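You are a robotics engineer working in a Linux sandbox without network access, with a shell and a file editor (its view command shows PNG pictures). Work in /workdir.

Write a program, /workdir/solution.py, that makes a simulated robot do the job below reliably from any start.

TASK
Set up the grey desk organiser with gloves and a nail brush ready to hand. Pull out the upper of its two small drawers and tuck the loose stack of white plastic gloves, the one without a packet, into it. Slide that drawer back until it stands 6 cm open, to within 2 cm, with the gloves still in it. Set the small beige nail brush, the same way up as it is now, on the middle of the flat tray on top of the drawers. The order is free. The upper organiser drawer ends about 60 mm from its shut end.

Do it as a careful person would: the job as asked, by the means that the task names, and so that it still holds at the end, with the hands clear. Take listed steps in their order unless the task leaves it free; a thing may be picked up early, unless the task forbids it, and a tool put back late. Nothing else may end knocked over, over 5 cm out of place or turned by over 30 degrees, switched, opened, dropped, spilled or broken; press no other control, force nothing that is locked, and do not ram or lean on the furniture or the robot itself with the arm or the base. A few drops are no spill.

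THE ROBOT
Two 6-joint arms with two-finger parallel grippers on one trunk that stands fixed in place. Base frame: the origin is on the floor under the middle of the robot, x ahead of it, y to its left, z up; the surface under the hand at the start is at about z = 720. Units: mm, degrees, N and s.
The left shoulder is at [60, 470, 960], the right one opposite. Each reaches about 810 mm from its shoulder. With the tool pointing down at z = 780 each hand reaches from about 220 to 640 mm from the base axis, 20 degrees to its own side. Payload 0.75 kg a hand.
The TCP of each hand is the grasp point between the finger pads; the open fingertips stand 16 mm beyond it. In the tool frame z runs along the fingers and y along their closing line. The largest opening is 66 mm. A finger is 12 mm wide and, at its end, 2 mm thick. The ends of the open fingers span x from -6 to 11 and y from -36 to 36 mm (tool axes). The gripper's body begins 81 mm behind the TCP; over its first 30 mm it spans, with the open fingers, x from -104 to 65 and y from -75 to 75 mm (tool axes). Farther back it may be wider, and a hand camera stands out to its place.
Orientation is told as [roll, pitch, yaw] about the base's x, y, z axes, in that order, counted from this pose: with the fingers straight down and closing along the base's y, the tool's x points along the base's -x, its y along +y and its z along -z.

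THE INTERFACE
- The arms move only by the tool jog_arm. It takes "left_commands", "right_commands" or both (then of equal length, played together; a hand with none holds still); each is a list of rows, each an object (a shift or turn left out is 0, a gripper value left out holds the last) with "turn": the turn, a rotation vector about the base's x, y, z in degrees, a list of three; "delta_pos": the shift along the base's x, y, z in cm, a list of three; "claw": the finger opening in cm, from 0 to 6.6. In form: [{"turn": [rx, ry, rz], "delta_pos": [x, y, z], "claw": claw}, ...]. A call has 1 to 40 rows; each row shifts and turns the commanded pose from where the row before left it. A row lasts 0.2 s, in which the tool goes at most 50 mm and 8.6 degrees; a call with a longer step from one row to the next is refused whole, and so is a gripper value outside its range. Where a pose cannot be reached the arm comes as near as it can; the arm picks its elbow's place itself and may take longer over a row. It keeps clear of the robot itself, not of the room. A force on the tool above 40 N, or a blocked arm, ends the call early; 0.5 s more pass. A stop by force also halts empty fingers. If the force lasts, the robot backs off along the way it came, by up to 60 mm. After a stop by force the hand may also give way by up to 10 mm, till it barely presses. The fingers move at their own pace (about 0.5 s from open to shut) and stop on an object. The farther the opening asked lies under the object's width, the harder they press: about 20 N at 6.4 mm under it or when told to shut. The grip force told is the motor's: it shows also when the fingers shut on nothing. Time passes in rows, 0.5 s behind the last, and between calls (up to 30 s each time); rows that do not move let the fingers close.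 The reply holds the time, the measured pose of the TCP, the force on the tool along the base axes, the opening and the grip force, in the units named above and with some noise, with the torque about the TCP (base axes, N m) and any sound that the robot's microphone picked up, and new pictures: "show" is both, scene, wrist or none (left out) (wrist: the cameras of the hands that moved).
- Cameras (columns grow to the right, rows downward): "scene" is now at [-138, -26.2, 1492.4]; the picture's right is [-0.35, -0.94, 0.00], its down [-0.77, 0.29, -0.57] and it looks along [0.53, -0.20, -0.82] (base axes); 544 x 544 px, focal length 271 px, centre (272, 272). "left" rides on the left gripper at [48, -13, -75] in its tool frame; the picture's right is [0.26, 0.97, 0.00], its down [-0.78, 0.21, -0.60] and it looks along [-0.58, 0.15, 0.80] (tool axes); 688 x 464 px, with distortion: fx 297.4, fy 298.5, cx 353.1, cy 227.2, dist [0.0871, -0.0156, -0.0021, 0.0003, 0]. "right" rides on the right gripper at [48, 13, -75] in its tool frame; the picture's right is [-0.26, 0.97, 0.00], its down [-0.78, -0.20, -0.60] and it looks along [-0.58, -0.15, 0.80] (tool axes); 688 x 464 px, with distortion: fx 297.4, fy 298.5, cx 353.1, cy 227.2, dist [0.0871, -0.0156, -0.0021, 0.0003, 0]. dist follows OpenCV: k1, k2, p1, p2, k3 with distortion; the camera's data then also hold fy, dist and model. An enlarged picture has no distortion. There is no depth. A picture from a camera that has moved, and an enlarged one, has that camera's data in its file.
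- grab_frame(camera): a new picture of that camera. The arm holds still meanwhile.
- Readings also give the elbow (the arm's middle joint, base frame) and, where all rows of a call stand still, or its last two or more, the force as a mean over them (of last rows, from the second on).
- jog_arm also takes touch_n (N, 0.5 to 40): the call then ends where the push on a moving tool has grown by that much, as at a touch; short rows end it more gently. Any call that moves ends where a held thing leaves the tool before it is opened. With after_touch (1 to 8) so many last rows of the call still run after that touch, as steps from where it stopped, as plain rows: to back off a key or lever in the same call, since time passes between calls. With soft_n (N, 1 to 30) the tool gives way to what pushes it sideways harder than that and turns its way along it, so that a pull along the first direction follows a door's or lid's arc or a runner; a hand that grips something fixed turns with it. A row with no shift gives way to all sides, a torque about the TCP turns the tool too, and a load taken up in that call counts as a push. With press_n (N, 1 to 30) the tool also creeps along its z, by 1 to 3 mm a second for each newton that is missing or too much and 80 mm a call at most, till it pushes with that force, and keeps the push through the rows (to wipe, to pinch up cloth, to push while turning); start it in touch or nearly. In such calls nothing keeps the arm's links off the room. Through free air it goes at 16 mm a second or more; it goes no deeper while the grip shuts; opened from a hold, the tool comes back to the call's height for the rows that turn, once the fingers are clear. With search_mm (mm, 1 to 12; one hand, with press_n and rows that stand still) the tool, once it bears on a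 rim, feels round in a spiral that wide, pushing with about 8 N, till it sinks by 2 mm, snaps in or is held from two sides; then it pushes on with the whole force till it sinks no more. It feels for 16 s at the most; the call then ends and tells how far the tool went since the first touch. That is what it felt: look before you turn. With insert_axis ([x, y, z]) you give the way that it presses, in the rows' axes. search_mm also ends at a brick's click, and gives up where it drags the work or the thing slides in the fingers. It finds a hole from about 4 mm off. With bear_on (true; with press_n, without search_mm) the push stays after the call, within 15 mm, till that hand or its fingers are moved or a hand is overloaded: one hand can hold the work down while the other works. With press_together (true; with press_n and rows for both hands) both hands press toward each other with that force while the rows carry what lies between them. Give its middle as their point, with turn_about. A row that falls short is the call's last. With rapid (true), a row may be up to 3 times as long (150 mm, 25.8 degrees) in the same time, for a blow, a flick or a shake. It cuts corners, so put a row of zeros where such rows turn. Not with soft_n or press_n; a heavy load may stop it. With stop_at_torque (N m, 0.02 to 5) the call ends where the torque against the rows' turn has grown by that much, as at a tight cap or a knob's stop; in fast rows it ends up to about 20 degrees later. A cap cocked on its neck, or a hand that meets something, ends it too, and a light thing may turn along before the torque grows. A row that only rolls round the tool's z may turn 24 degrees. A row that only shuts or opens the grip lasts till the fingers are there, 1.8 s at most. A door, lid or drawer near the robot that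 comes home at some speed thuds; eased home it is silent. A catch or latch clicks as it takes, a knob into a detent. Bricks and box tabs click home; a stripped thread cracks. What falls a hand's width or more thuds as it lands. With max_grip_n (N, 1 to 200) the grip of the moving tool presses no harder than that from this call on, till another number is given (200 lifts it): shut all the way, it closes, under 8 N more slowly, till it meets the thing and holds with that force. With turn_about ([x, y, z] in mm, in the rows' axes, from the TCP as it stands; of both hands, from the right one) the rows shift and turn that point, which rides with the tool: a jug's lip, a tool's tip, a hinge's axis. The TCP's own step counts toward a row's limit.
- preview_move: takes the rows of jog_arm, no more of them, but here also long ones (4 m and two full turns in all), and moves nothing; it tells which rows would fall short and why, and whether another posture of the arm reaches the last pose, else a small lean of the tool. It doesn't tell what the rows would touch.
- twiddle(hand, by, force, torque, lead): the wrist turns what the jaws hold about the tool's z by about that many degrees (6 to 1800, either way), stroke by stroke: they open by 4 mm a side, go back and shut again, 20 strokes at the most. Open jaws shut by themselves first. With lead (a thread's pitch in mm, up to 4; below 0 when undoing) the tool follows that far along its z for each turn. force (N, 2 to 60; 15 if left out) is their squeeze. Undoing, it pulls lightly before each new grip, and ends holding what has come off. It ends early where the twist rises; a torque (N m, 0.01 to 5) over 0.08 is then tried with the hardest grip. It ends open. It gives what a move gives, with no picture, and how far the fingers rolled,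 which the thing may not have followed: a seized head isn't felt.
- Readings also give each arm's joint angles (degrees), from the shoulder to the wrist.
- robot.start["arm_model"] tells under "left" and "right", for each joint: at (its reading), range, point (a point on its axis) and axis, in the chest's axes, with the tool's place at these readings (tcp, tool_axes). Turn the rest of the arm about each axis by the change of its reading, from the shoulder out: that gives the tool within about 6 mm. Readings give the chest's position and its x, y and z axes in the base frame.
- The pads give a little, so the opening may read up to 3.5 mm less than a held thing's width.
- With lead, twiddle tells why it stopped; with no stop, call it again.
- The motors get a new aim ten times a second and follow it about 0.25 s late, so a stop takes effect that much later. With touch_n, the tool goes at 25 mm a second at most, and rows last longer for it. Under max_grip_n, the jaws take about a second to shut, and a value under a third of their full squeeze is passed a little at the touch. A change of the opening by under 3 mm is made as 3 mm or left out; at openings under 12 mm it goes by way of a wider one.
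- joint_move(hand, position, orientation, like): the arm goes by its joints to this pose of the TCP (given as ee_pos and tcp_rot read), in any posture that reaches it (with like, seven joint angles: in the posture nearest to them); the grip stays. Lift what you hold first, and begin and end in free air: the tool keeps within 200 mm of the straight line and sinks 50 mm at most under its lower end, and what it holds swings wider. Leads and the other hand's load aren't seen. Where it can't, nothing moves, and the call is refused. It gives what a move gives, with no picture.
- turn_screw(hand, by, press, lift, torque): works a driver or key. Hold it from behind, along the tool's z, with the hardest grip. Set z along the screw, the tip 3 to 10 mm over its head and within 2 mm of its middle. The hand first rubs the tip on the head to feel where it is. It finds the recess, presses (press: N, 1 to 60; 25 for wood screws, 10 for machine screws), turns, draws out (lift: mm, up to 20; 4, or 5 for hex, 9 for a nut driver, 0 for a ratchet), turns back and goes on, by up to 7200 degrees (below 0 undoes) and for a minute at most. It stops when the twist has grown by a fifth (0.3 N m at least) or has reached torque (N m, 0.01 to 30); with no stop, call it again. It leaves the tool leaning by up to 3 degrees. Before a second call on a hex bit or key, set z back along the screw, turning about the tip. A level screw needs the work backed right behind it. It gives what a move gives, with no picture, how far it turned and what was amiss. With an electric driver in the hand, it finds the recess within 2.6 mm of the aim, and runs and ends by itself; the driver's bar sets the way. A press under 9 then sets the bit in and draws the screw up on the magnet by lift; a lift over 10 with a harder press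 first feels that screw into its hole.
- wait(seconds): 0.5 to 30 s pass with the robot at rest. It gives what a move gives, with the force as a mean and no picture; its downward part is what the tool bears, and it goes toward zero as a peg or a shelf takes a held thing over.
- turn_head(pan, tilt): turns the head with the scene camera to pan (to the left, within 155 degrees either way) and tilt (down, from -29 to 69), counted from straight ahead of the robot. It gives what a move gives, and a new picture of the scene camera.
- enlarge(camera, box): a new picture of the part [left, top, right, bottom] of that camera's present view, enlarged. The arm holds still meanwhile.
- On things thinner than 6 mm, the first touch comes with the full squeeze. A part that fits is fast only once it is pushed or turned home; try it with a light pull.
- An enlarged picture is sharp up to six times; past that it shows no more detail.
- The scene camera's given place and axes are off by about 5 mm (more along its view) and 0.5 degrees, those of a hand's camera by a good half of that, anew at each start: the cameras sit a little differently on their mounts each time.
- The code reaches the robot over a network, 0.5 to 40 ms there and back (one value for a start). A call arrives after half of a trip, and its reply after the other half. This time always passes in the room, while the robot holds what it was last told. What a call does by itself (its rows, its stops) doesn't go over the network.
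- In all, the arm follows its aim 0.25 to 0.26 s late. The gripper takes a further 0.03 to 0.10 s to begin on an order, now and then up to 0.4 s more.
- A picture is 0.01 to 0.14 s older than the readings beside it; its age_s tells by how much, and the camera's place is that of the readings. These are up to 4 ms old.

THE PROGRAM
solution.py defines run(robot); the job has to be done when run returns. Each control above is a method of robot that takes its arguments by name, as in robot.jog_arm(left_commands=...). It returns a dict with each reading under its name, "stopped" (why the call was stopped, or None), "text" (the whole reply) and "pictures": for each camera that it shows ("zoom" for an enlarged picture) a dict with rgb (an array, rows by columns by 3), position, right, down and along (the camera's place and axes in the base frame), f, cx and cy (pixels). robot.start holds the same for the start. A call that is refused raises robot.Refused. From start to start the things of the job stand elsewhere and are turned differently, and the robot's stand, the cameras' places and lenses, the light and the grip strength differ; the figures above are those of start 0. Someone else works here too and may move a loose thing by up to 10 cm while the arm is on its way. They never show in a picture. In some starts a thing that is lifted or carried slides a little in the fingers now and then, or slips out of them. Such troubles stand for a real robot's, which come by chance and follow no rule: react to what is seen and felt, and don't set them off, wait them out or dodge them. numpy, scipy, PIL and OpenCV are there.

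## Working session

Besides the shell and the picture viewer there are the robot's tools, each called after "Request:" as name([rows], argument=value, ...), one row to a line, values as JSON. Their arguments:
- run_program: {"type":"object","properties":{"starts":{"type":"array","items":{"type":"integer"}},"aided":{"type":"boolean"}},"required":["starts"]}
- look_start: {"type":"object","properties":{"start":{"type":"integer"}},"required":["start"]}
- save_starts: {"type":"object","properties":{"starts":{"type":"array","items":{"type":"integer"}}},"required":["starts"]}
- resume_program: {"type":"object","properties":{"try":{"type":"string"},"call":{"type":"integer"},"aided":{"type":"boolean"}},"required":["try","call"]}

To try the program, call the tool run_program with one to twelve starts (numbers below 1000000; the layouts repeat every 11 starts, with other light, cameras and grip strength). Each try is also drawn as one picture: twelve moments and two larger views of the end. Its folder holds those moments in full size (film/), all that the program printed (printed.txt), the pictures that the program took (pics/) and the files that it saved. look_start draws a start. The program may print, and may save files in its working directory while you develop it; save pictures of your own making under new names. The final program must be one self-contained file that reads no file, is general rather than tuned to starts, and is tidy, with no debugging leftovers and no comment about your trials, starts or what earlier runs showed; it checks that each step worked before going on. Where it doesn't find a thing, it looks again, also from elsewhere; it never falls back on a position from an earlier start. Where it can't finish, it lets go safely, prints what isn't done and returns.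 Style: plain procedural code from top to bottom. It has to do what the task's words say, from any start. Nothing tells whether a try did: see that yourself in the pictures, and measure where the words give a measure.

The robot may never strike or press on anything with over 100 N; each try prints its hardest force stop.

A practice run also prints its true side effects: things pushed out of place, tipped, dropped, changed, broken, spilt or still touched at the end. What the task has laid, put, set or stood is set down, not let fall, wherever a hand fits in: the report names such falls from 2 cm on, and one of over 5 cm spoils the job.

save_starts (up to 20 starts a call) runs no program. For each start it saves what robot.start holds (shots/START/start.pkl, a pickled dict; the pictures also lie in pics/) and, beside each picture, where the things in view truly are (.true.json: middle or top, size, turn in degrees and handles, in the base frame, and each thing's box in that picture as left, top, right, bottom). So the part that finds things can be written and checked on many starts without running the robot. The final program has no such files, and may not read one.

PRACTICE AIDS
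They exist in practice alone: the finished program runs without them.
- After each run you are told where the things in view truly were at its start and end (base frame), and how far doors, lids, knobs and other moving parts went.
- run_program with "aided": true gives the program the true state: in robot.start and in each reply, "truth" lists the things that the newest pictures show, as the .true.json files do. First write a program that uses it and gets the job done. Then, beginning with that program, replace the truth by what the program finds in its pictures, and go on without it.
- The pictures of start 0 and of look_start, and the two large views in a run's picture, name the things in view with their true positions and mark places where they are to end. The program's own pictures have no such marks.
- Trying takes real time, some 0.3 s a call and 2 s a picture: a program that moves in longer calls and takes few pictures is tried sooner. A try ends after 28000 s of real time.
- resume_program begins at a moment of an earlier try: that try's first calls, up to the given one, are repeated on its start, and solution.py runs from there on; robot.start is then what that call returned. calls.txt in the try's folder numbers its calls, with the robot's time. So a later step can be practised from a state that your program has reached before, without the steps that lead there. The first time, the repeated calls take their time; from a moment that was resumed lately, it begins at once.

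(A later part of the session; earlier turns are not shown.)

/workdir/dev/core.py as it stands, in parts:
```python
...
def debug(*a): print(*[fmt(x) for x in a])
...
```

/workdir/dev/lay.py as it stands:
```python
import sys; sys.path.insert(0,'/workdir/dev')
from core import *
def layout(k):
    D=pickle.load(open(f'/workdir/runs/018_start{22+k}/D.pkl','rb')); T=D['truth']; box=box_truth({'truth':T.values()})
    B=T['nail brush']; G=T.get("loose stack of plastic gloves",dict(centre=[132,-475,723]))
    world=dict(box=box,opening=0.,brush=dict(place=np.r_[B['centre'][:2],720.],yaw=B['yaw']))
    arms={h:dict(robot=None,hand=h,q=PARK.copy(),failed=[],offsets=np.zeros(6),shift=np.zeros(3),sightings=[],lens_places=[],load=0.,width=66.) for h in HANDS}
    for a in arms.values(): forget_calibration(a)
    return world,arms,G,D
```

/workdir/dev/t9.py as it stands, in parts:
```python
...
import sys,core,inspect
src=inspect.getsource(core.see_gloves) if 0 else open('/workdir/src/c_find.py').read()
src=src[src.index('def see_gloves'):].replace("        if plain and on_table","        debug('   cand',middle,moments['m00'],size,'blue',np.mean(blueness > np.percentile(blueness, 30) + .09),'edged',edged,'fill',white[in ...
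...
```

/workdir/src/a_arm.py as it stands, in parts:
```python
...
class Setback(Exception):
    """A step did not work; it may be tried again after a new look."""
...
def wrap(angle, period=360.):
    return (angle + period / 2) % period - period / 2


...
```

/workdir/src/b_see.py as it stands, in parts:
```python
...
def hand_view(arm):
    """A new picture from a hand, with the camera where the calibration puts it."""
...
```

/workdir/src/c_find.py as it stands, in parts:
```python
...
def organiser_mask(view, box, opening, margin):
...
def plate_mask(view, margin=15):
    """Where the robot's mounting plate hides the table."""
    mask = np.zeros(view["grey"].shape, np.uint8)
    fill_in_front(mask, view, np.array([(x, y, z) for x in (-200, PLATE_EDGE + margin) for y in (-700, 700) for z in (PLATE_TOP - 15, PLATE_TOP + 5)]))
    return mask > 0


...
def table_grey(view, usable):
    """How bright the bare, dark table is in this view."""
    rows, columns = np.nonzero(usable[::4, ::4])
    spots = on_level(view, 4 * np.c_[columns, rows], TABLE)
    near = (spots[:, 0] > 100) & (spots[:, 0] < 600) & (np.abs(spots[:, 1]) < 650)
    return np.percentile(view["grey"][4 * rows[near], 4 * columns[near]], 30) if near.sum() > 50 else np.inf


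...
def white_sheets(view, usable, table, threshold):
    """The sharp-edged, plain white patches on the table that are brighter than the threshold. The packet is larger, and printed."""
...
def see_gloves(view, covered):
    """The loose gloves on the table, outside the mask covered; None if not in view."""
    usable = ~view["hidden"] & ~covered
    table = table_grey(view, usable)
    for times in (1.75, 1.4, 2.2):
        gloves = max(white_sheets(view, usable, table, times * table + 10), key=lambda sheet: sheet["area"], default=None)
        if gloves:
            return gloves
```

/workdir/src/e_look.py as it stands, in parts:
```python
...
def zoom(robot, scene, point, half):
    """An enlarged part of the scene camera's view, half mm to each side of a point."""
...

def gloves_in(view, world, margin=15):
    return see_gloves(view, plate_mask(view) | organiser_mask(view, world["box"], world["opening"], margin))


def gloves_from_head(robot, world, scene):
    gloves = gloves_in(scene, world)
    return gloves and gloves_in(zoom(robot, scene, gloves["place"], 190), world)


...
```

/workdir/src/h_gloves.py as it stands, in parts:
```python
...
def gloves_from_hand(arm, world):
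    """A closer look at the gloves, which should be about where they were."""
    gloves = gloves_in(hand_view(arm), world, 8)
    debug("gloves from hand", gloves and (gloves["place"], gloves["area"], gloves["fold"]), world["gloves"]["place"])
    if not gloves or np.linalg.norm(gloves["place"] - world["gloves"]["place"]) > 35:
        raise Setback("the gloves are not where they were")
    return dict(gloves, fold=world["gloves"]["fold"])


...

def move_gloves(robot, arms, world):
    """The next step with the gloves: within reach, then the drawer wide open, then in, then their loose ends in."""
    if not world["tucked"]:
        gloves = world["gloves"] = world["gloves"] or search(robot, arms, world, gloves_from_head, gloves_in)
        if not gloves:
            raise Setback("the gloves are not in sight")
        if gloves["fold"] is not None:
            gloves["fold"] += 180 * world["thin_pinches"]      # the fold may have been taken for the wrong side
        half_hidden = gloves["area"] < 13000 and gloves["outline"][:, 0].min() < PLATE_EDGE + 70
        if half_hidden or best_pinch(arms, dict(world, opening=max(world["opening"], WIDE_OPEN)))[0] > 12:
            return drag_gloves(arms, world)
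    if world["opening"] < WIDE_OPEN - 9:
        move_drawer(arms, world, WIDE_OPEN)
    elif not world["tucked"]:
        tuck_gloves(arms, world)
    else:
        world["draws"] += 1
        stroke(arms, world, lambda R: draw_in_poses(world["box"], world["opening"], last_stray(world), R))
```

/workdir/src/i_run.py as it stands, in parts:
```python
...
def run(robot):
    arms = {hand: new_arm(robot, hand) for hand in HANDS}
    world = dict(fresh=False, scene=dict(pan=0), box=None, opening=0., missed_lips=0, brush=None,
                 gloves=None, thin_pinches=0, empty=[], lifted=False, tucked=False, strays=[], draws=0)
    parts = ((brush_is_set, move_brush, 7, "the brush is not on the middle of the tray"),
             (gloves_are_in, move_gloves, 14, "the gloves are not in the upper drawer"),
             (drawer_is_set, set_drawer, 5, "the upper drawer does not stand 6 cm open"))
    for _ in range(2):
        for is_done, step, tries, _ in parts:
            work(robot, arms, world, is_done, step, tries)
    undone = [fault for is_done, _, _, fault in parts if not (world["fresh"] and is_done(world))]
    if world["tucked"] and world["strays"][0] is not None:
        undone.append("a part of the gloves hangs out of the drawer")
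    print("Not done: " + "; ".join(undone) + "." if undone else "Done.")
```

View /tmp/m.png

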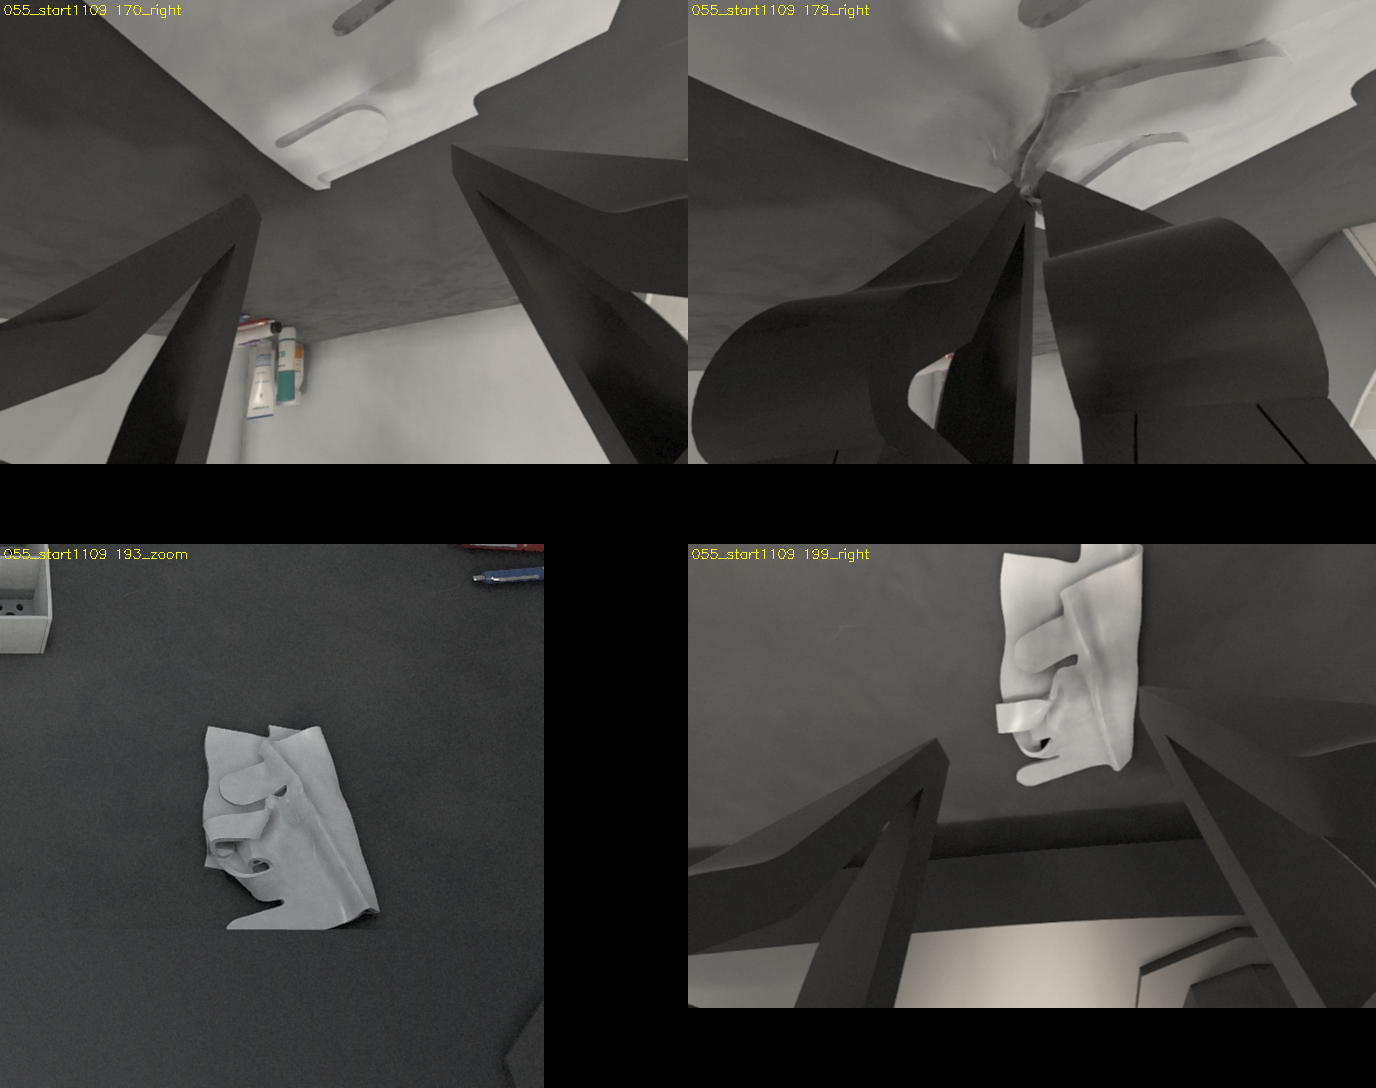

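```bash
cd /workdir && grep -v -E "^(fit|calibrated|press |organiser share)" runs/055_start1100/out.txt | cut -c1-250 | head -60; cat src/f_brush.py
```

```text
WORLD [472.9,-159.5,720.] -0.23 op 3.00 brush ([-44.4,247.6,0.] 172.42 0 0.97) gloves ([304.9,-286.6,723.] 17352.48 -89.07) False
    t 16.4 upper(0.00) nail ([415,83,737] 172.00 0) loose([279,-293,723] 726.00 [222,-226,722,220,-359,723,359,-349,723,339,-218,722])
brush plan 4.51 left [0.,0.,25.] [-0.21,0.,-0.98] {place:[300.,-20.,720.] yaw:150 cost:4.37}
brush from hand {place:[427.3,84.9,720.] yaw:171.76 roll:0 fit:0.97} {place:[429.5,88.3,720.] yaw:172.42 roll:0 fit:0.97}
brush from hand {place:[428.2,85.4,720.] yaw:171.19 roll:0 fit:0.97} {place:[427.3,84.9,720.] yaw:171.76 roll:0 fit:0.97}
gripped tip [433.6,84.2,731.8] w 35.10 F [-8.1,8.4,5.1] q [48.,47.,79.,-7.,48.,48.]
    T desk ([550,-251,776] -90.00) upper(0.00) nail ([416,83,737] 172.00 0) loose([279,-293,723] 726.00 [222,-226,722,220,-359,723,359,-349,723,339,-218,722])
in hand [1.8,0.7,0.4,0.1] 0.99
Setback: the left arm was stopped: stopped in row 8 (left hand): the held thing left the tool; the commanded pose is now the measured one
WORLD [473.5,-159.3,720.] -0.38 op 3.00 brush ([-13.,244.5,0.] 318.11 90 1.10) gloves ([304.9,-286.6,723.] 17353.18 -89.48) False
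    t 107.3 upper(0.00) nail ([446,80,738] 138.00 90) loose([279,-293,723] 726.00 [222,-226,722,220,-359,723,359,-349,723,339,-218,722])
brush plan 2.98 left [0.,0.,25.] [0.21,0.,-0.98] {place:[300.,60.,720.] yaw:300 tipped:True cost:0.00}
brush from hand {place:[459.1,82.9,720.] yaw:315.91 roll:90 fit:1.09} {place:[462.1,85.3,720.] yaw:318.11 roll:90 fit:1.10}
brush from hand {place:[459.4,83.5,720.] yaw:316.82 roll:90 fit:1.26} {place:[459.1,82.9,720.] yaw:315.91 roll:90 fit:1.09}
gripped tip [461.6,82.8,729.4] w 33.00 F [9.5,-6.8,-0.8] q [43.,49.,75.,4.,47.,2.]
    T desk ([550,-251,776] -90.00) upper(0.00) nail ([448,81,738] 138.00 90) loose([279,-293,723] 726.00 [222,-226,722,220,-359,723,359,-349,723,339,-218,722])
in hand [1.2,-0.8,-1.5,-14.5] 0.75
level way 11
pressed -1.48 6.60
tipped tip [318.6,64.5,739.7] w 33.00 F [-13.2,10.6,13.7] q [35.,56.,83.,66.,76.,-54.]
    T desk ([550,-251,776] -90.00) upper(0.00) nail ([306,65,742] 121.00 32) loose([279,-293,723] 726.00 [222,-226,722,220,-359,723,359,-349,723,339,-218,722])
rolled tip [338.1,79.3,740.] w 41.30 F [-17.7,6.1,10.4] q [32.,57.,79.,63.,80.,-53.]
    T desk ([550,-251,776] -90.00) upper(0.00) nail ([318,72,737] 121.00 0) loose([279,-293,723] 726.00 [222,-226,722,220,-359,723,359,-349,723,339,-218,722])
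rolled tip [359.7,91.,752.2] w 42.10 F [4.,-3.7,-8.9] q [29.,57.,77.,61.,82.,-51.]
    T desk ([550,-251,776] -90.00) upper(0.00) nail ([318,72,737] 121.00 0) loose([279,-293,723] 726.00 [222,-226,722,220,-359,723,359,-349,723,339,-218,722])
WORLD [473.5,-159.1,720.] -0.42 op 3.00 brush ([-143.7,234.7,0.] 120.64 0 0.96) gloves ([304.9,-286.6,723.] 17351.86 -89.42) False
    t 160.6 upper(0.00) nail ([318,72,737] 121.00 0) loose([279,-293,723] 726.00 [222,-226,722,220,-359,723,359,-349,723,339,-218,722])
brush plan 1.67 right [0.,0.,25.] [0.41,0.,-0.91] {place:[565.5,-159.8,826.] yaw:-0.42 cost:0.00}
brush from hand {place:[339.3,80.,720.] yaw:-58.99 roll:0 fit:0.97} {place:[331.6,76.6,720.] yaw:120.64 roll:0 fit:0.96}
brush from hand {place:[339.3,79.7,720.] yaw:120.85 roll:0 fit:0.97} {place:[339.3,80.,720.] yaw:121.01 roll:0 fit:0.97}
gripped tip [336.1,83.7,730.9] w 34.80 F [-5.9,-7.,5.6] q [58.,60.,57.,28.,53.,-75.]
    T desk ([550,-251,776] -90.00) upper(0.00) nail ([318,72,737] 121.00 0) loose([279,-293,723] 726.00 [222,-226,722,220,-359,723,359,-349,723,339,-218,722])
in hand [0.2,-1.3,0.4,-0.6] 0.98
level way 21
in hand [8.,23.6,-37.,-1.1] 0.99
Setback: the right hand found nothing to bear on
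WORLD [473.4,-159.1,720.] -0.49 op 3.00 brush ([68.5,-0.2,106.] 178.91 0 0.97) gloves ([304.9,-286.6,723.] 17352.87 -89.26) False
    t 249.9 upper(0.00) nail ([527,-162,843] 0.00 0) loose([279,-293,723] 726.00 [222,-226,722,220,-359,723,359,-349,723,339,-218,722])
brush plan 0.33 right [0.,0.,25.] [-0.41,0.,-0.91] {place:[565.4,-159.9,826.] yaw:179.51 cost:0.00}
brush from hand {place:[543.5,-158.5,826.] yaw:179.56 roll:0 fit:0.98} {place:[541.9,-159.9,826.] yaw:178.91 roll:0 fit:0.97}
brush from hand {place:[543.5,-159.2,826.] yaw:179.31 roll:0 fit:0.98} {place:[543.5,-158.5,826.] yaw:179.56 roll:0 fit:0.98}
gripped tip [548.7,-161.2,836.9] w 34.80 F [7.8,4.5,-0.1] q [39.,35.,83.,-19.,44.,-127.]
    T desk ([550,-251,776] -90.00) upper(0.00) nail ([527,-163,843] -1.00 0) loose([279,-293,723] 726.00 [222,-226,722,220,-359,723,359,-349,723,339,-218,722])
in hand [1.4,-2.1,0.6,-0.5] 0.99
level way 2
in hand [1.3,-2.1,0.7,-0.6] 0.99
pressed -2.08 5.60
down tip [573.7,-160.1,836.7] w 34.80 F [2.9,3.9,10.8] q [37.,38.,78.,-18.,44.,-131.]
    T desk ([550,-251,776] -90.00) upper(0.00) nail ([552,-162,843] 0.00 0) loose([279,-293,723] 726.00 [222,-226,722,220,-359,723,359,-349,723,339,-218,722])
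WORLD [473.5,-159.1,720.] -0.43 op 3.00 brush ([93.4,-0.2,106.] 179.32 0 0.96) gloves ([304.9,-286.6,723.] 17352.87 -89.25) False
    t 291.4 upper(0.00) nail ([552,-162,843] 0.00 0) loose([279,-293,723] 726.00 [222,-226,722,220,-359,723,359,-349,723,339,-218,722])
lip plan 4.50 right [0.76,0.64,-0.14]
lip tip [469.4,-161.9,822.1] w 2.30 F [-5.8,-2.8,-1.5] q [36.,40.,133.,-2.,-77.,91.]
    T desk ([551,-251,777] -90.00) upper(-0.00) nail ([553,-161,844] 0.00 0) loose([279,-293,723] 726.00 [222,-226,722,220,-359,723,359,-349,723,339,-218,722])
pulled tip [417.6,-160.7,820.6] w 2.30 F [4.6,2.4,-0.2] q [43.,40.,140.,6.,-85.,91.]
    T desk ([550,-251,776] -90.00) upper(50.50) nail ([552,-161,843] 0.00 0) loose([279,-293,723] 726.00 [222,-226,722,220,-359,723,359,-349,723,339,-218,722])
WORLD [472.9,-158.7,720.] -0.48 op 51.00 brush ([94.,0.,106.] 179.00 0 0.97) gloves ([304.9,-286.6,723.] 17352.87 -89.26) False
    t 331.8 upper(50.60) nail ([552,-161,843] 0.00 0) loose([279,-293,723] 726.00 [222,-226,722,220,-359,723,359,-349,723,339,-218,722])
stroke plan 0.21 right [0.,0.,-1.] [1.,-0.01,0.]
slid tip [342.9,-157.1,808.1] w 0.00 F [13.1,12.2,-4.7] q [50.,22.,108.,2.,48.,-129.]


# ---------------------------------------------------------------- moving the brush

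PAD = np.array([4., 0., 0.])      # the middle of the finger pads, in the tool frame
AJAR, TIPPED = 56., 58.


def work_room(world):
    return obstacles(dict(world, brush=None))


def raised(pose, height):
    return pose[0] + height * UP, pose[1], False


def brush_grasps():
    """Ways to hold the brush across its width: a cost, the place held and the tool's axes, in the brush's frame."""
    for lean in (0, 12, 24, 36, 48):
        for heading in (0, 180):
            for roll in (0, 180) if lean else (0,):
                for short in (0, 22):
                    yield (lean / 45) ** 2 + short / 22, rot_z(heading) @ [-short, 0, 25], tool_axes(heading, lean, roll)


def hand_on_brush(brush, grasp, skew=0.):
    """The tool's pose for a grasp. Fingers that come skewed turn the brush square to them as they shut."""
    R = rot_z(brush["yaw"] + skew) @ grasp[2]
    return brush["place"] + rot_z(brush["yaw"]) @ grasp[1] - R @ PAD, R, True


def plan_pick(arm, room, brush, grasp):
    """The cost, the joint angles for a first look, and the skew."""
    best = np.inf, None, 0
    for skew in (0, -15, 15):
        if best[0] > abs(skew) / 10:
            hold = hand_on_brush(brush, grasp, skew)
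            cost, q = plan(arm, room, [looking_at(arm, brush["place"] + 30 * UP, hold[1], 190), raised(hold, 50), hold, raised(hold, 75)], AJAR)
            level_gaze = max(0, (hold[1] @ arm["lens_axes"][:, 2])[2] + .5)
            best = min(best, (cost + abs(skew) / 10 + 20 * level_gaze ** 2, q, skew), key=lambda choice: choice[0])
    return best


def tipping_poses(target, grasp):
    """The tool's poses with the held brush tipped onto its left long edge, and drawn back from there."""
    p, R, _ = hand_on_brush(target, grasp)
    along, left, _ = rot_z(target["yaw"]).T
    edge, turn = target["place"] + BRUSH_SIZE[1] / 2 * left, from_vector(-TIPPED * along)
    return [(edge + turn @ (p - edge) + back * left + up * UP, turn @ R, True) for back, up in ((0, 3), (30, 3), (50, 13), (60, 60))]


def plan_put(arm, room, target, grasp):
    poses = tipping_poses(target, grasp) if target.get("tipped") else [hand_on_brush(target, grasp)]
    return plan(arm, room, [raised(poses[0], 60)] + poses, 42 if target.get("tipped") else AJAR)


def carries(arms, room, brush, targets):
    """Every way for one arm to carry the brush to one of the targets: (cost, arm, grasp, target)."""
    for arm in arms.values():
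        for grasp in brush_grasps():
            cost, start, _ = plan_pick(arm, room, brush, grasp)
            for target in targets if np.isfinite(cost) else ():
                more, end = plan_put(arm, room, target, grasp)
                if np.isfinite(more):
                    yield grasp[0] + cost + target["cost"] + more + twist(start, end), arm, grasp, target


def plan_brush(arms, world):
    """The next carry: to the goal, or else to a bare spot from which that can be reached. A fallen brush's goal is to be rolled over."""
    room, box = work_room(world), world["box"]
    spots = sorted(bare_spots(world, 95), key=lambda spot: np.linalg.norm(spot - [340, 0, TABLE]))[:16]
    if world["brush"]["roll"]:
        goals = [dict(place=spot, yaw=yaw, tipped=True, cost=0.) for spot in spots[::2] for yaw in range(0, 360, 30)]
    else:
        goals = [dict(place=at(box, *TRAY_MIDDLE), yaw=bearing(box["axes"][:, 0]) + flip + turn, cost=(turn / 25) ** 2)
                 for turn in (0, -12, 12, -24, 24, -36, 36) for flip in (0, 180)]
    direct = min(carries(arms, room, world["brush"], goals), key=lambda choice: choice[0], default=(np.inf,))
    if direct[0] < 8.5:
        return direct
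    puts = [(grasp[0] + min([np.inf] + [goal["cost"] + plan_put(arm, room, goal, grasp)[0] for goal in goals]), arm, grasp)
            for arm in arms.values() for grasp in brush_grasps()]
    puts, relays = [put for put in puts if put[0] < 7], []
    for spot in spots:
        for yaw in range(0, 180, 30):
            relay = dict(place=spot, yaw=yaw)
            cost = min([np.inf] + [cost + plan_pick(arm, room, relay, grasp)[0] for cost, arm, grasp in puts])
            relays += [dict(relay, yaw=yaw + flip, cost=cost + 4) for flip in (0, 180) if np.isfinite(cost)]
    return cheapest([direct, *carries(arms, room, world["brush"], relays)], "carry the brush")


def brush_from_hand(arm, world, expected):
    """A closer look at the brush, which should lie about as it did. If it lies on another face, the next plan starts from this look."""
    brush = see_brush(hand_view(arm), expected["place"][2])
    debug("brush from hand", brush, expected)
    if not brush or np.linalg.norm(brush["place"] - expected["place"]) > 28:
        raise Setback("the brush is not where it was")
    turn = wrap(brush["yaw"] - expected["yaw"], 360 if brush["roll"] == 90 else 180)
    if brush["roll"] != expected["roll"] or abs(turn) > 15:
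        world.update(brush=brush, fresh=True)
        raise Setback("the brush lies otherwise than it seemed")
    return dict(brush, yaw=expected["yaw"] + turn)


def held_pose(grasp, slide):
    """The brush's place and axes in the tool frame, once it has slid (along x, along z, tipped, along y) from a grasp."""
    axes = rot_y(slide[2]) @ grasp[2].T
    return PAD + [slide[0], slide[3], slide[1]] - axes @ grasp[1], axes


def seen_slide(arm, grasp):
    """How far the held brush seems to have slid between the fingers; None where the picture doesn't tell."""
    view = hand_view(arm)
    if not 24 < arm["width"] < 42:
        raise Setback("the brush is not in the hand")
    view.update(R=arm["lens_axes"], C=arm["lens"])
    place, axes = held_pose(grasp, np.zeros(4))
    unmoved = drawn_hull(view, pixels_of(view, place + brush_outline() @ axes.T))
    woods, starts = [wood for wood in wood_patches(view) if unmoved[wood].mean() > .3], [np.array([0., 0., tip, 0.]) for tip in (0, -25, 25)]
    if woods:
        slide, overlap = fit_brush(view, np.any(woods, axis=0), lambda x: held_pose(grasp, x), starts, np.array([6., 4., 6., 1.]))
        debug("in hand", slide, overlap)
        return slide if overlap > .7 else None


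def hand_over_target(target, held, R):
    """The tool's place, with the axes R, at which the held brush just stands on the target."""
    place, axes = R @ held[0], R @ held[1]
    corners = np.array([(x, y, 0) for x in (-40, 40) for y in (-13, 13)]) @ axes.T
    return target["place"] - place - corners[:, 2].min() * UP


def set_brush_down(arms, arm, world, grasp, target, at_first):
    carry(arm, world, cheapest([plan_put(arm, work_room(world), target, grasp)], "set the brush down")[1])
    check_organiser(arms, arm, world)
    R, now = hand_on_brush(target, grasp)[1], seen_slide(arm, grasp)
    p = hand_over_target(target, held_pose(grasp, np.zeros(4) if now is None or at_first is None else now - at_first), R)
    reach(arm, p + 32 * UP, R, 12, within=2.5)
    arm["way_out"] = (AJAR, p + 60 * UP, R)
    press_down(arm, p, R, 5.)
    debug_truth(arm, "down")
    leave(arm, world)


def roll_brush_over(arm, world, grasp, target):
    """Tip the brush past its balance on the table, and draw the fingers off it so that it settles a quarter turn on."""
    carry(arm, world, cheapest([plan_put(arm, work_room(world), target, grasp)], "roll the brush over")[1])
    (p, R, _), *drawn_back, clear = tipping_poses(target, grasp)
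    reach(arm, p + 32 * UP, R, 12, within=2.5)
    arm["way_out"] = (42, *clear[:2])
    press_down(arm, p - 3 * UP, R, 3.5)
    debug_truth(arm, "tipped")
    lower = (true_pose(arm)[0] - p)[2] + 1
    grip(arm, 42)
    for place, _, _ in drawn_back:
        glide(arm, place + lower * UP, R, 4)
        debug_truth(arm, "rolled")
    arm["way_out"] = (AJAR, *clear[:2])
    leave(arm, world)


def move_brush(robot, arms, world):
    world["brush"] = world["brush"] or search(robot, arms, world, brush_from_head, brush_in)
    if not world["brush"]:
        raise Setback("the brush is not in sight")
    cost, arm, grasp, target = prepared(arms, world, lambda: plan_brush(arms, world))
    debug("brush plan", cost, arm["hand"], grasp[1], grasp[2][:, 2], target)
    grip(arm, OPEN)
    _, q, skew = cheapest([plan_pick(arm, work_room(world), world["brush"], grasp)], "pick up the brush")
    travel(arm, world, q)
    brush = brush_from_hand(arm, world, world["brush"])
    reach(arm, *raised(hand_on_brush(brush, grasp, skew), 50)[:2], within=3)
    brush = brush_from_hand(arm, world, brush)
    p, R, _ = hand_on_brush(brush, grasp, skew)
    grip(arm, AJAR)
    arm["way_out"] = (AJAR, p + 60 * UP, R)
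    reach(arm, p, R, 8, within=2, tries=2)
    grip(arm, 0)
    debug_truth(arm, "gripped")
    at_first = seen_slide(arm, grasp)
    world["brush"] = None
    lift(arm, p, R, 75, AJAR, 50.)
    if target.get("tipped"):
        roll_brush_over(arm, world, grasp, target)
    else:
        set_brush_down(arms, arm, world, grasp, target, at_first)
```

```bash
cd /workdir && python - <<'EOF'
import re
def sub(path, old, new):
    s=open(path).read(); assert s.count(old)==1,(path,old,s.count(old)); open(path,'w').write(s.replace(old,new))
sub('src/c_find.py','''    """The loose gloves on the table, outside the mask covered; None if not in view."""
    usable = ~view["hidden"] & ~covered
    table = table_grey(view, usable)
    for times in (1.75, 1.4, 2.2):
        gloves = max(white_sheets(view, usable, table, times * table + 10), key=lambda sheet: sheet["area"], default=None)
        if gloves:
            return gloves
''','''    """What may be the loose gloves on the table, outside the mask covered; the likeliest first."""
    usable = ~view["hidden"] & ~covered
    table = table_grey(view, usable)
    for times in (1.75, 1.4, 2.2):
        yield from sorted(white_sheets(view, usable, table, times * table + 10), key=lambda sheet: -sheet["area"])
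''')
sub('src/e_look.py','''def gloves_in(view, world, margin=15):
    return see_gloves(view, plate_mask(view) | organiser_mask(view, world["box"], world["opening"], margin))


def gloves_from_head(robot, world, scene):
    gloves = gloves_in(scene, world)
    return gloves and gloves_in(zoom(robot, scene, gloves["place"], 190), world)
''','''def sheets_in(view, world, margin=15):
    return see_gloves(view, plate_mask(view) | organiser_mask(view, world["box"], world["opening"], margin))


def gloves_in(view, world):
    return next(sheets_in(view, world), None)


def sheet_near(sheets, spot):
    return next((sheet for sheet in sheets if np.linalg.norm(sheet["place"] - spot) < 35), None)


def gloves_from_head(robot, world, scene):
    """The first sheet in the overview that still looks like the gloves when enlarged."""
    refuted = []
    for sheet in sheets_in(scene, world):
        if not sheet_near(refuted, sheet["place"]):
            gloves = sheet_near(sheets_in(zoom(robot, scene, sheet["place"], 190), world), sheet["place"])
            if gloves:
                return gloves
            refuted.append(sheet)
''')
sub('src/h_gloves.py','''    """A closer look at the gloves, which should be about where they were."""
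    gloves = gloves_in(hand_view(arm), world, 8)
    debug("gloves from hand", gloves and (gloves["place"], gloves["area"], gloves["fold"]), world["gloves"]["place"])
    if not gloves or np.linalg.norm(gloves["place"] - world["gloves"]["place"]) > 35:
        raise Setback("the gloves are not where they were")
    return dict(gloves, fold=world["gloves"]["fold"])
''','''    """A closer look at the gloves, which should be about where they were. If it shows less of them, the earlier one stands."""
    earlier = world["gloves"]
    gloves = sheet_near(sheets_in(hand_view(arm), world, 8), earlier["place"])
    debug("gloves from hand", gloves and (gloves["place"], gloves["area"], gloves["fold"]), earlier["place"], earlier["area"])
    if not gloves:
        raise Setback("the gloves are not where they were")
    if gloves["area"] < .8 * earlier["area"]:
        return dict(earlier, threshold=gloves["threshold"], filled=min(gloves["filled"], earlier["filled"]))
    return dict(gloves, fold=earlier["fold"])
''')
sub('src/h_gloves.py','''        if gloves["fold"] is not None:
            gloves["fold"] += 180 * world["thin_pinches"]      # the fold may have been taken for the wrong side
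''','''        gloves["fold"] = world["fold"] = steady_fold(gloves["fold"], world["fold"])
''')
sub('src/h_gloves.py','''def move_gloves(robot, arms, world):''','''def steady_fold(seen, before):
    """Rumpled gloves don't show well on which side their fold is: it stays on the side where it was."""
    if seen is None or before is None:
        return before if seen is None else seen
    return before + wrap(seen - before, 180)


def move_gloves(robot, arms, world):''')
sub('src/i_run.py','gloves=None, thin_pinches=0,','gloves=None, fold=None, thin_pinches=0,')
EOF
grep -n "gloves_in\|see_gloves" src/*.py dev/lay.py dev/pic.py; cat src/d_plan.py
```

```text
src/c_find.py:261:def see_gloves(view, covered):
src/e_look.py:82:    return see_gloves(view, plate_mask(view) | organiser_mask(view, world["box"], world["opening"], margin))
src/e_look.py:85:def gloves_in(view, world):
src/h_gloves.py:210:        gloves = world["gloves"] = world["gloves"] or search(robot, arms, world, gloves_from_head, gloves_in)


# ---------------------------------------------------------------- planning the arms' ways

LOWEST = np.array([-171., -100., 42., -171., -101., -171.])
HIGHEST = np.array([171., 66., 154., 171., 122., 171.])
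PARK = np.array([0., -50., 100., 0., 100., -90.])

# The hand as balls: the place in the tool frame, the radius, and the berth that the robot gives its own body with it.
PALM_BALLS = np.array([(0, 0, -200, 38, 0), (0, 0, -165, 36, 3), (0, 0, -125, 36, 3), (46, 0, -80, 22, 6), (-58, 0, -118, 26, 17), (-82, 0, -118, 26, 17)]
                      + [(x, y, -93, 16, 14) for x in (-14, 14) for y in (-61, -30, 0, 30, 61)], float)
FINGER_BALLS = np.array([(6, 10, -60, 20, 20), (4, 8, -35, 14, 22), (3, 5, -10, 10, 16), (4.6, 1, 10, 5, 15)], float)
BODY = [np.zeros((3, 3)), np.array([np.eye(3)] * 3),      # the mounting plate and the arms' feet, as blocks
        np.array([(-300., -600, PLATE_TOP - 25), (-100, 403, 800), (-100, -537, 800)]),
        np.array([(PLATE_EDGE, 600., PLATE_TOP + 18), (127, 537, 960), (127, -403, 960)])]


def obstacles(world):
    """The room as blocks: each one's origin, axes, lowest corner and highest corner."""
    base, side = (np.zeros(3), np.eye(3)), PLATE_HALF
    blocks = [(*base, (-2e3, -2e3, 0), (2e3, 2e3, TABLE))]
    if world["box"]:
        frame = world["box"]["origin"], world["box"]["axes"]
        side = max(side, *(abs(at(world["box"], u, v, 0)[1]) for u in (0, 184) for v in (-231, 55)))
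        blocks += [(*frame, (0, -231, 0), (184, 55, 113)), (*frame, (-world["opening"] - LIP_DEPTH, -49, 50), (0, 49, 102)),
                   (*frame, (222, -2e3, 0), (2e3, 2e3, 2e3)), (*frame, (0, -2e3, 0), (222, -260, 200))]
    if world["brush"]:
        blocks.append((world["brush"]["place"], rot_z(world["brush"]["yaw"]), BRUSH_SIZE * [-.5, -.5, 0], BRUSH_SIZE * [.5, .5, 1]))
    for front, beyond in ((2e3, side), (PLATE_EDGE, PLATE_HALF)):      # unseen walls may stand beside the robot
        blocks += [(*base, (-2e3, beyond + 35, 0), (front, 2e3, 2e3)), (*base, (-2e3, -2e3, 0), (front, -beyond - 35, 2e3))]
    return [np.array(column, float) for column in zip(*blocks)]


def arm_balls(hand, q, width):
    """The arm as balls, those of the fingers' ends last."""
    elbow, wrist, R, _ = arm_links(hand, q)
    finger = FINGER_BALLS + [0, width / 2, 0, 0, 0]
    tool = np.vstack([PALM_BALLS, np.hstack([finger, finger * [1, -1, 1, 1, 1]]).reshape(-1, 5)])
    links = [(*(elbow + t * (wrist - elbow)), 42 - 10 * t, 14) for t in (0, .3, .6, .8)]
    return np.vstack([links, np.c_[wrist + (tool[:, :3] + WRIST_TO_TCP * UP) @ R.T, tool[:, 3:]]])


def gap(balls, origins, axes, low, high):
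    beyond = np.abs((balls[None, :, :3] - origins[:, None]) @ axes - (low + high)[:, None] / 2) - (high - low)[:, None] / 2
    return (np.linalg.norm(np.maximum(beyond, 0), axis=2) + np.minimum(beyond.max(2), 0) - balls[:, 3]).min()


def clearance(arm, q, room, width, touching=False, load=0.):
    """The arm's least distance from the room and the robot's body. The ends of touching fingers don't count."""
    balls, as_read = arm_balls(arm["hand"], q + arm["offsets"], width), arm_balls(arm["hand"], q, width)
    balls[:, :3] += arm["shift"]
    as_read[:, 3] += as_read[:, 4]
    from_body = min(gap(balls, *BODY), gap(as_read, *BODY))
    balls = balls[:-4] if touching else balls
    if load:
        balls = np.vstack([balls, [*(true_pose(arm, q)[0] - (load - 50) * UP), 50, 0]])
    return min(from_body, gap(balls, *room))


def strain(q):
    """0 for an easy posture; it grows toward a straight elbow, a straight wrist and the joints' ends."""
    margins = np.minimum(q - LOWEST, HIGHEST - q)
    if margins.min() < 0 or abs(q[4]) < 12:
        return np.inf
    return (max(0, 70 - q[2]) / 14) ** 2 + (max(0, 30 - abs(q[4])) / 10) ** 2 + ((np.maximum(0, 12 - margins) / 10) ** 2).sum()


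def plan(arm, room, poses, width):
    """The cost of working through poses (place, axes, touching) in one posture, and the joint angles at the first."""
    best = np.inf, None
    for first in inverse(arm["hand"], poses[0][0] - arm["shift"], poses[0][1]):
        way = [first - arm["offsets"]]
        for p, R, _ in poses[1:]:
            way.append(joints_for(arm, p, R, way[-1]))
            if way[-1] is None or way[-1][4] * first[4] < 0 or np.abs(way[-1] - way[-2]).max() > 75:
                break
        else:
            cost = max(strain(q) for q in way) + 2.5 * sum(np.abs(way[0] - q).max() < 12 for q in arm["failed"])
            if cost < best[0]:
                least = min(clearance(arm, q, room, width, pose[2]) for q, pose in zip(way, poses))
                cost += (max(0, 30 - least) / 12) ** 2 if least > 7 else np.inf
                best = min(best, (cost, way[0]), key=lambda choice: choice[0])
    return best


def twist(start, end):
    """The cost of carrying something from these joint angles to those."""
    return np.abs(end - start).max() / 200 + (start[4] * end[4] < 0)


def cheapest(choices, what):
    """The choice of least cost; each is a tuple that begins with its cost."""
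    best = min(choices, key=lambda choice: choice[0], default=(np.inf,))
    if np.isinf(best[0]):
        raise Setback("no arm can " + what)
    return best


def between(a, b, step):
    count = int(max(1, np.ceil(np.abs(b - a).max() / step)))
    return [a + (b - a) * t / count for t in range(1, count + 1)]


def route(arm, world, goal):
    """A way by the joints to the joint angles goal that keeps well clear: a simple one, or else one by some posture in between."""
    room, start = obstacles(world), arm["q"]

    def lifted(q, angle):
        return np.maximum(q - [0, angle, 0, 0, 0, 0], LOWEST)

    def is_free(way, berth):
        points = (q for a, b in zip([start] + way, way) for q in between(a, b, 5))
        return all(clearance(arm, q, room, arm["width"], load=arm["load"]) >= berth for q in points)

    ways = [[goal]]
    for angle in (10, 25):
        ways += [[lifted(goal, angle), goal], [lifted(start, angle), goal], [lifted(start, angle), lifted(goal, angle), goal]]
    for fold in (np.array([-5., 85.]), PARK[1:3]):
        over_start, over_goal = (np.r_[q[0], fold, q[3:]] for q in (start, goal))
        ways += [[over_goal, goal], [over_start, goal], [over_start, over_goal, goal], [lifted(start, 10), over_goal, goal]]
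    shares, scatter = np.tile([[0], [1], [.5]], (60, 1)), np.random.default_rng(0).normal(0, 25, (180, 6))
    detours = [[via, goal] for via in lifted(start + shares * (goal - start) + scatter, 20) if strain(via) < 4]
    at_ends = min(clearance(arm, q, room, arm["width"], load=arm["load"]) for q in (start, goal))
    for berth, these in ((35, ways), (20, ways + detours), (10, ways + detours)):
        for way in these:
            if is_free(way, min(berth, at_ends - 2)):
                return way
    raise Setback("the %s arm has no free way" % arm["hand"])


def travel(arm, world, goal):
    """Take the arm through free air to the joint angles goal."""
    arm["goal"] = goal
    for corner in route(arm, world, goal):
        for q in between(arm["q"], corner, 70):
            if abs(q[4]) > 8 and np.abs(q - arm["q"]).max() > 2:
                try:
                    swing(arm, q)
                except arm["robot"].Refused:
                    debug("swing refused", arm["q"], q)
                    follow(arm, between(arm["q"], q, 3))
                if np.abs(q - arm["q"]).max() > 10:
                    raise Setback("the %s arm did not get there" % arm["hand"])


def level_way(arm, world, goal):
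    """Joint angles along straight lines, up and over, to the joint angles goal, with the load kept level; None if there is no such way."""
    room, (p0, R0), (p, R) = obstacles(world), true_pose(arm), true_pose(arm, goal)
    wanted = min(20., *(clearance(arm, q, room, arm["width"], load=arm["load"]) - 2 for q in (arm["q"], goal)))
    short = to_vector(R @ R0.T)
    for turn in (short, short - 360 * unit(short + 1e-6)):
        for share in (.7, .35, .02):
            corners = np.array([p0, [*(p0 + share * (p - p0))[:2], max(p0[2], p[2])], p])
            lengths = np.cumsum(np.linalg.norm(np.diff(corners, axis=0, prepend=[p0]), axis=1))
            way = [arm["q"]]
            for t in np.linspace(0, 1, int(max(lengths[-1] / 20, np.linalg.norm(turn) / 6)) + 2)[1:]:
                place = np.array([np.interp(t * lengths[-1], lengths, column) for column in corners.T])
                q = joints_for(arm, place, from_vector(t * turn) @ R0, way[-1])
                if q is None or np.abs(q - way[-1]).max() > 20 or np.isinf(strain(q)) or clearance(arm, q, room, arm["width"], load=arm["load"]) < wanted:
                    break
                way.append(q)
            if np.abs(way[-1] - goal).max() < .1:
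                return way[1:]


def carry(arm, world, goal):
    """Take the arm and its load to the joint angles goal."""
    way, arm["goal"] = level_way(arm, world, goal), goal
    debug("level way", way and len(way))
    if way:
        follow(arm, way)
    else:
        travel(arm, world, goal)


def leave(arm, world):
    """Let go and draw the hand back from its work. What it still carries goes back to where it was taken."""
    way_back, arm["way_back"] = arm["way_back"], None
    if way_back and not arm["way_out"] and arm["width"] > 1:
        above, opening, p, R = way_back
        arm["way_out"] = (opening, *true_pose(arm, above))
        carry(arm, world, above)
        glide(arm, p, R, 6)
    way_out, arm["way_out"], arm["load"] = arm["way_out"], None, 0.
    if way_out:
        grip(arm, way_out[0])
        glide(arm, *way_out[1:], 10)


def lift(arm, p, R, height, opening, load):
    """Lift what the hand has taken at the pose p, R; it hangs load mm below."""
    arm.update(way_out=None, way_back=(joints_for(arm, p + height * UP, R, arm["q"]), opening, p, R), load=load)
    glide(arm, p + height * UP, R, 10)


def looking_at(arm, target, R, distance):
    """The pose, with the tool axes R, from which the hand's camera sees the target just over the fingertips."""
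    axes = arm["lens_axes"]
    return target - R @ (arm["lens"] + distance * unit(axes[:, 2] - .27 * axes[:, 1])), R, False


def view_postures(arm, world, target, facing, distances):
    """Easy postures, with their cost, from which the hand's camera looks down at the target, toward the bearing facing."""
    room, found = obstacles(world), []
    for lean in (0, 20, 40, 60):
        for heading in np.arange(0, 360, 30) if lean else [0]:
            for roll in np.arange(0, 360, 45):
                R = tool_axes(heading, lean, roll)
                gaze = unit(target - looking_at(arm, target, R, 1e4)[0])
                if -.94 < gaze[2] < -.45 and abs(wrap(bearing(gaze) - facing)) < 65:
                    for distance in distances:
                        cost, q = plan(arm, room, [looking_at(arm, target, R, distance)], OPEN)
                        if cost < 2 and clearance(arm, q, room, OPEN) > 40:
                            found.append((cost + (distance - distances[0]) / 100, q))
                            break
    return found
```

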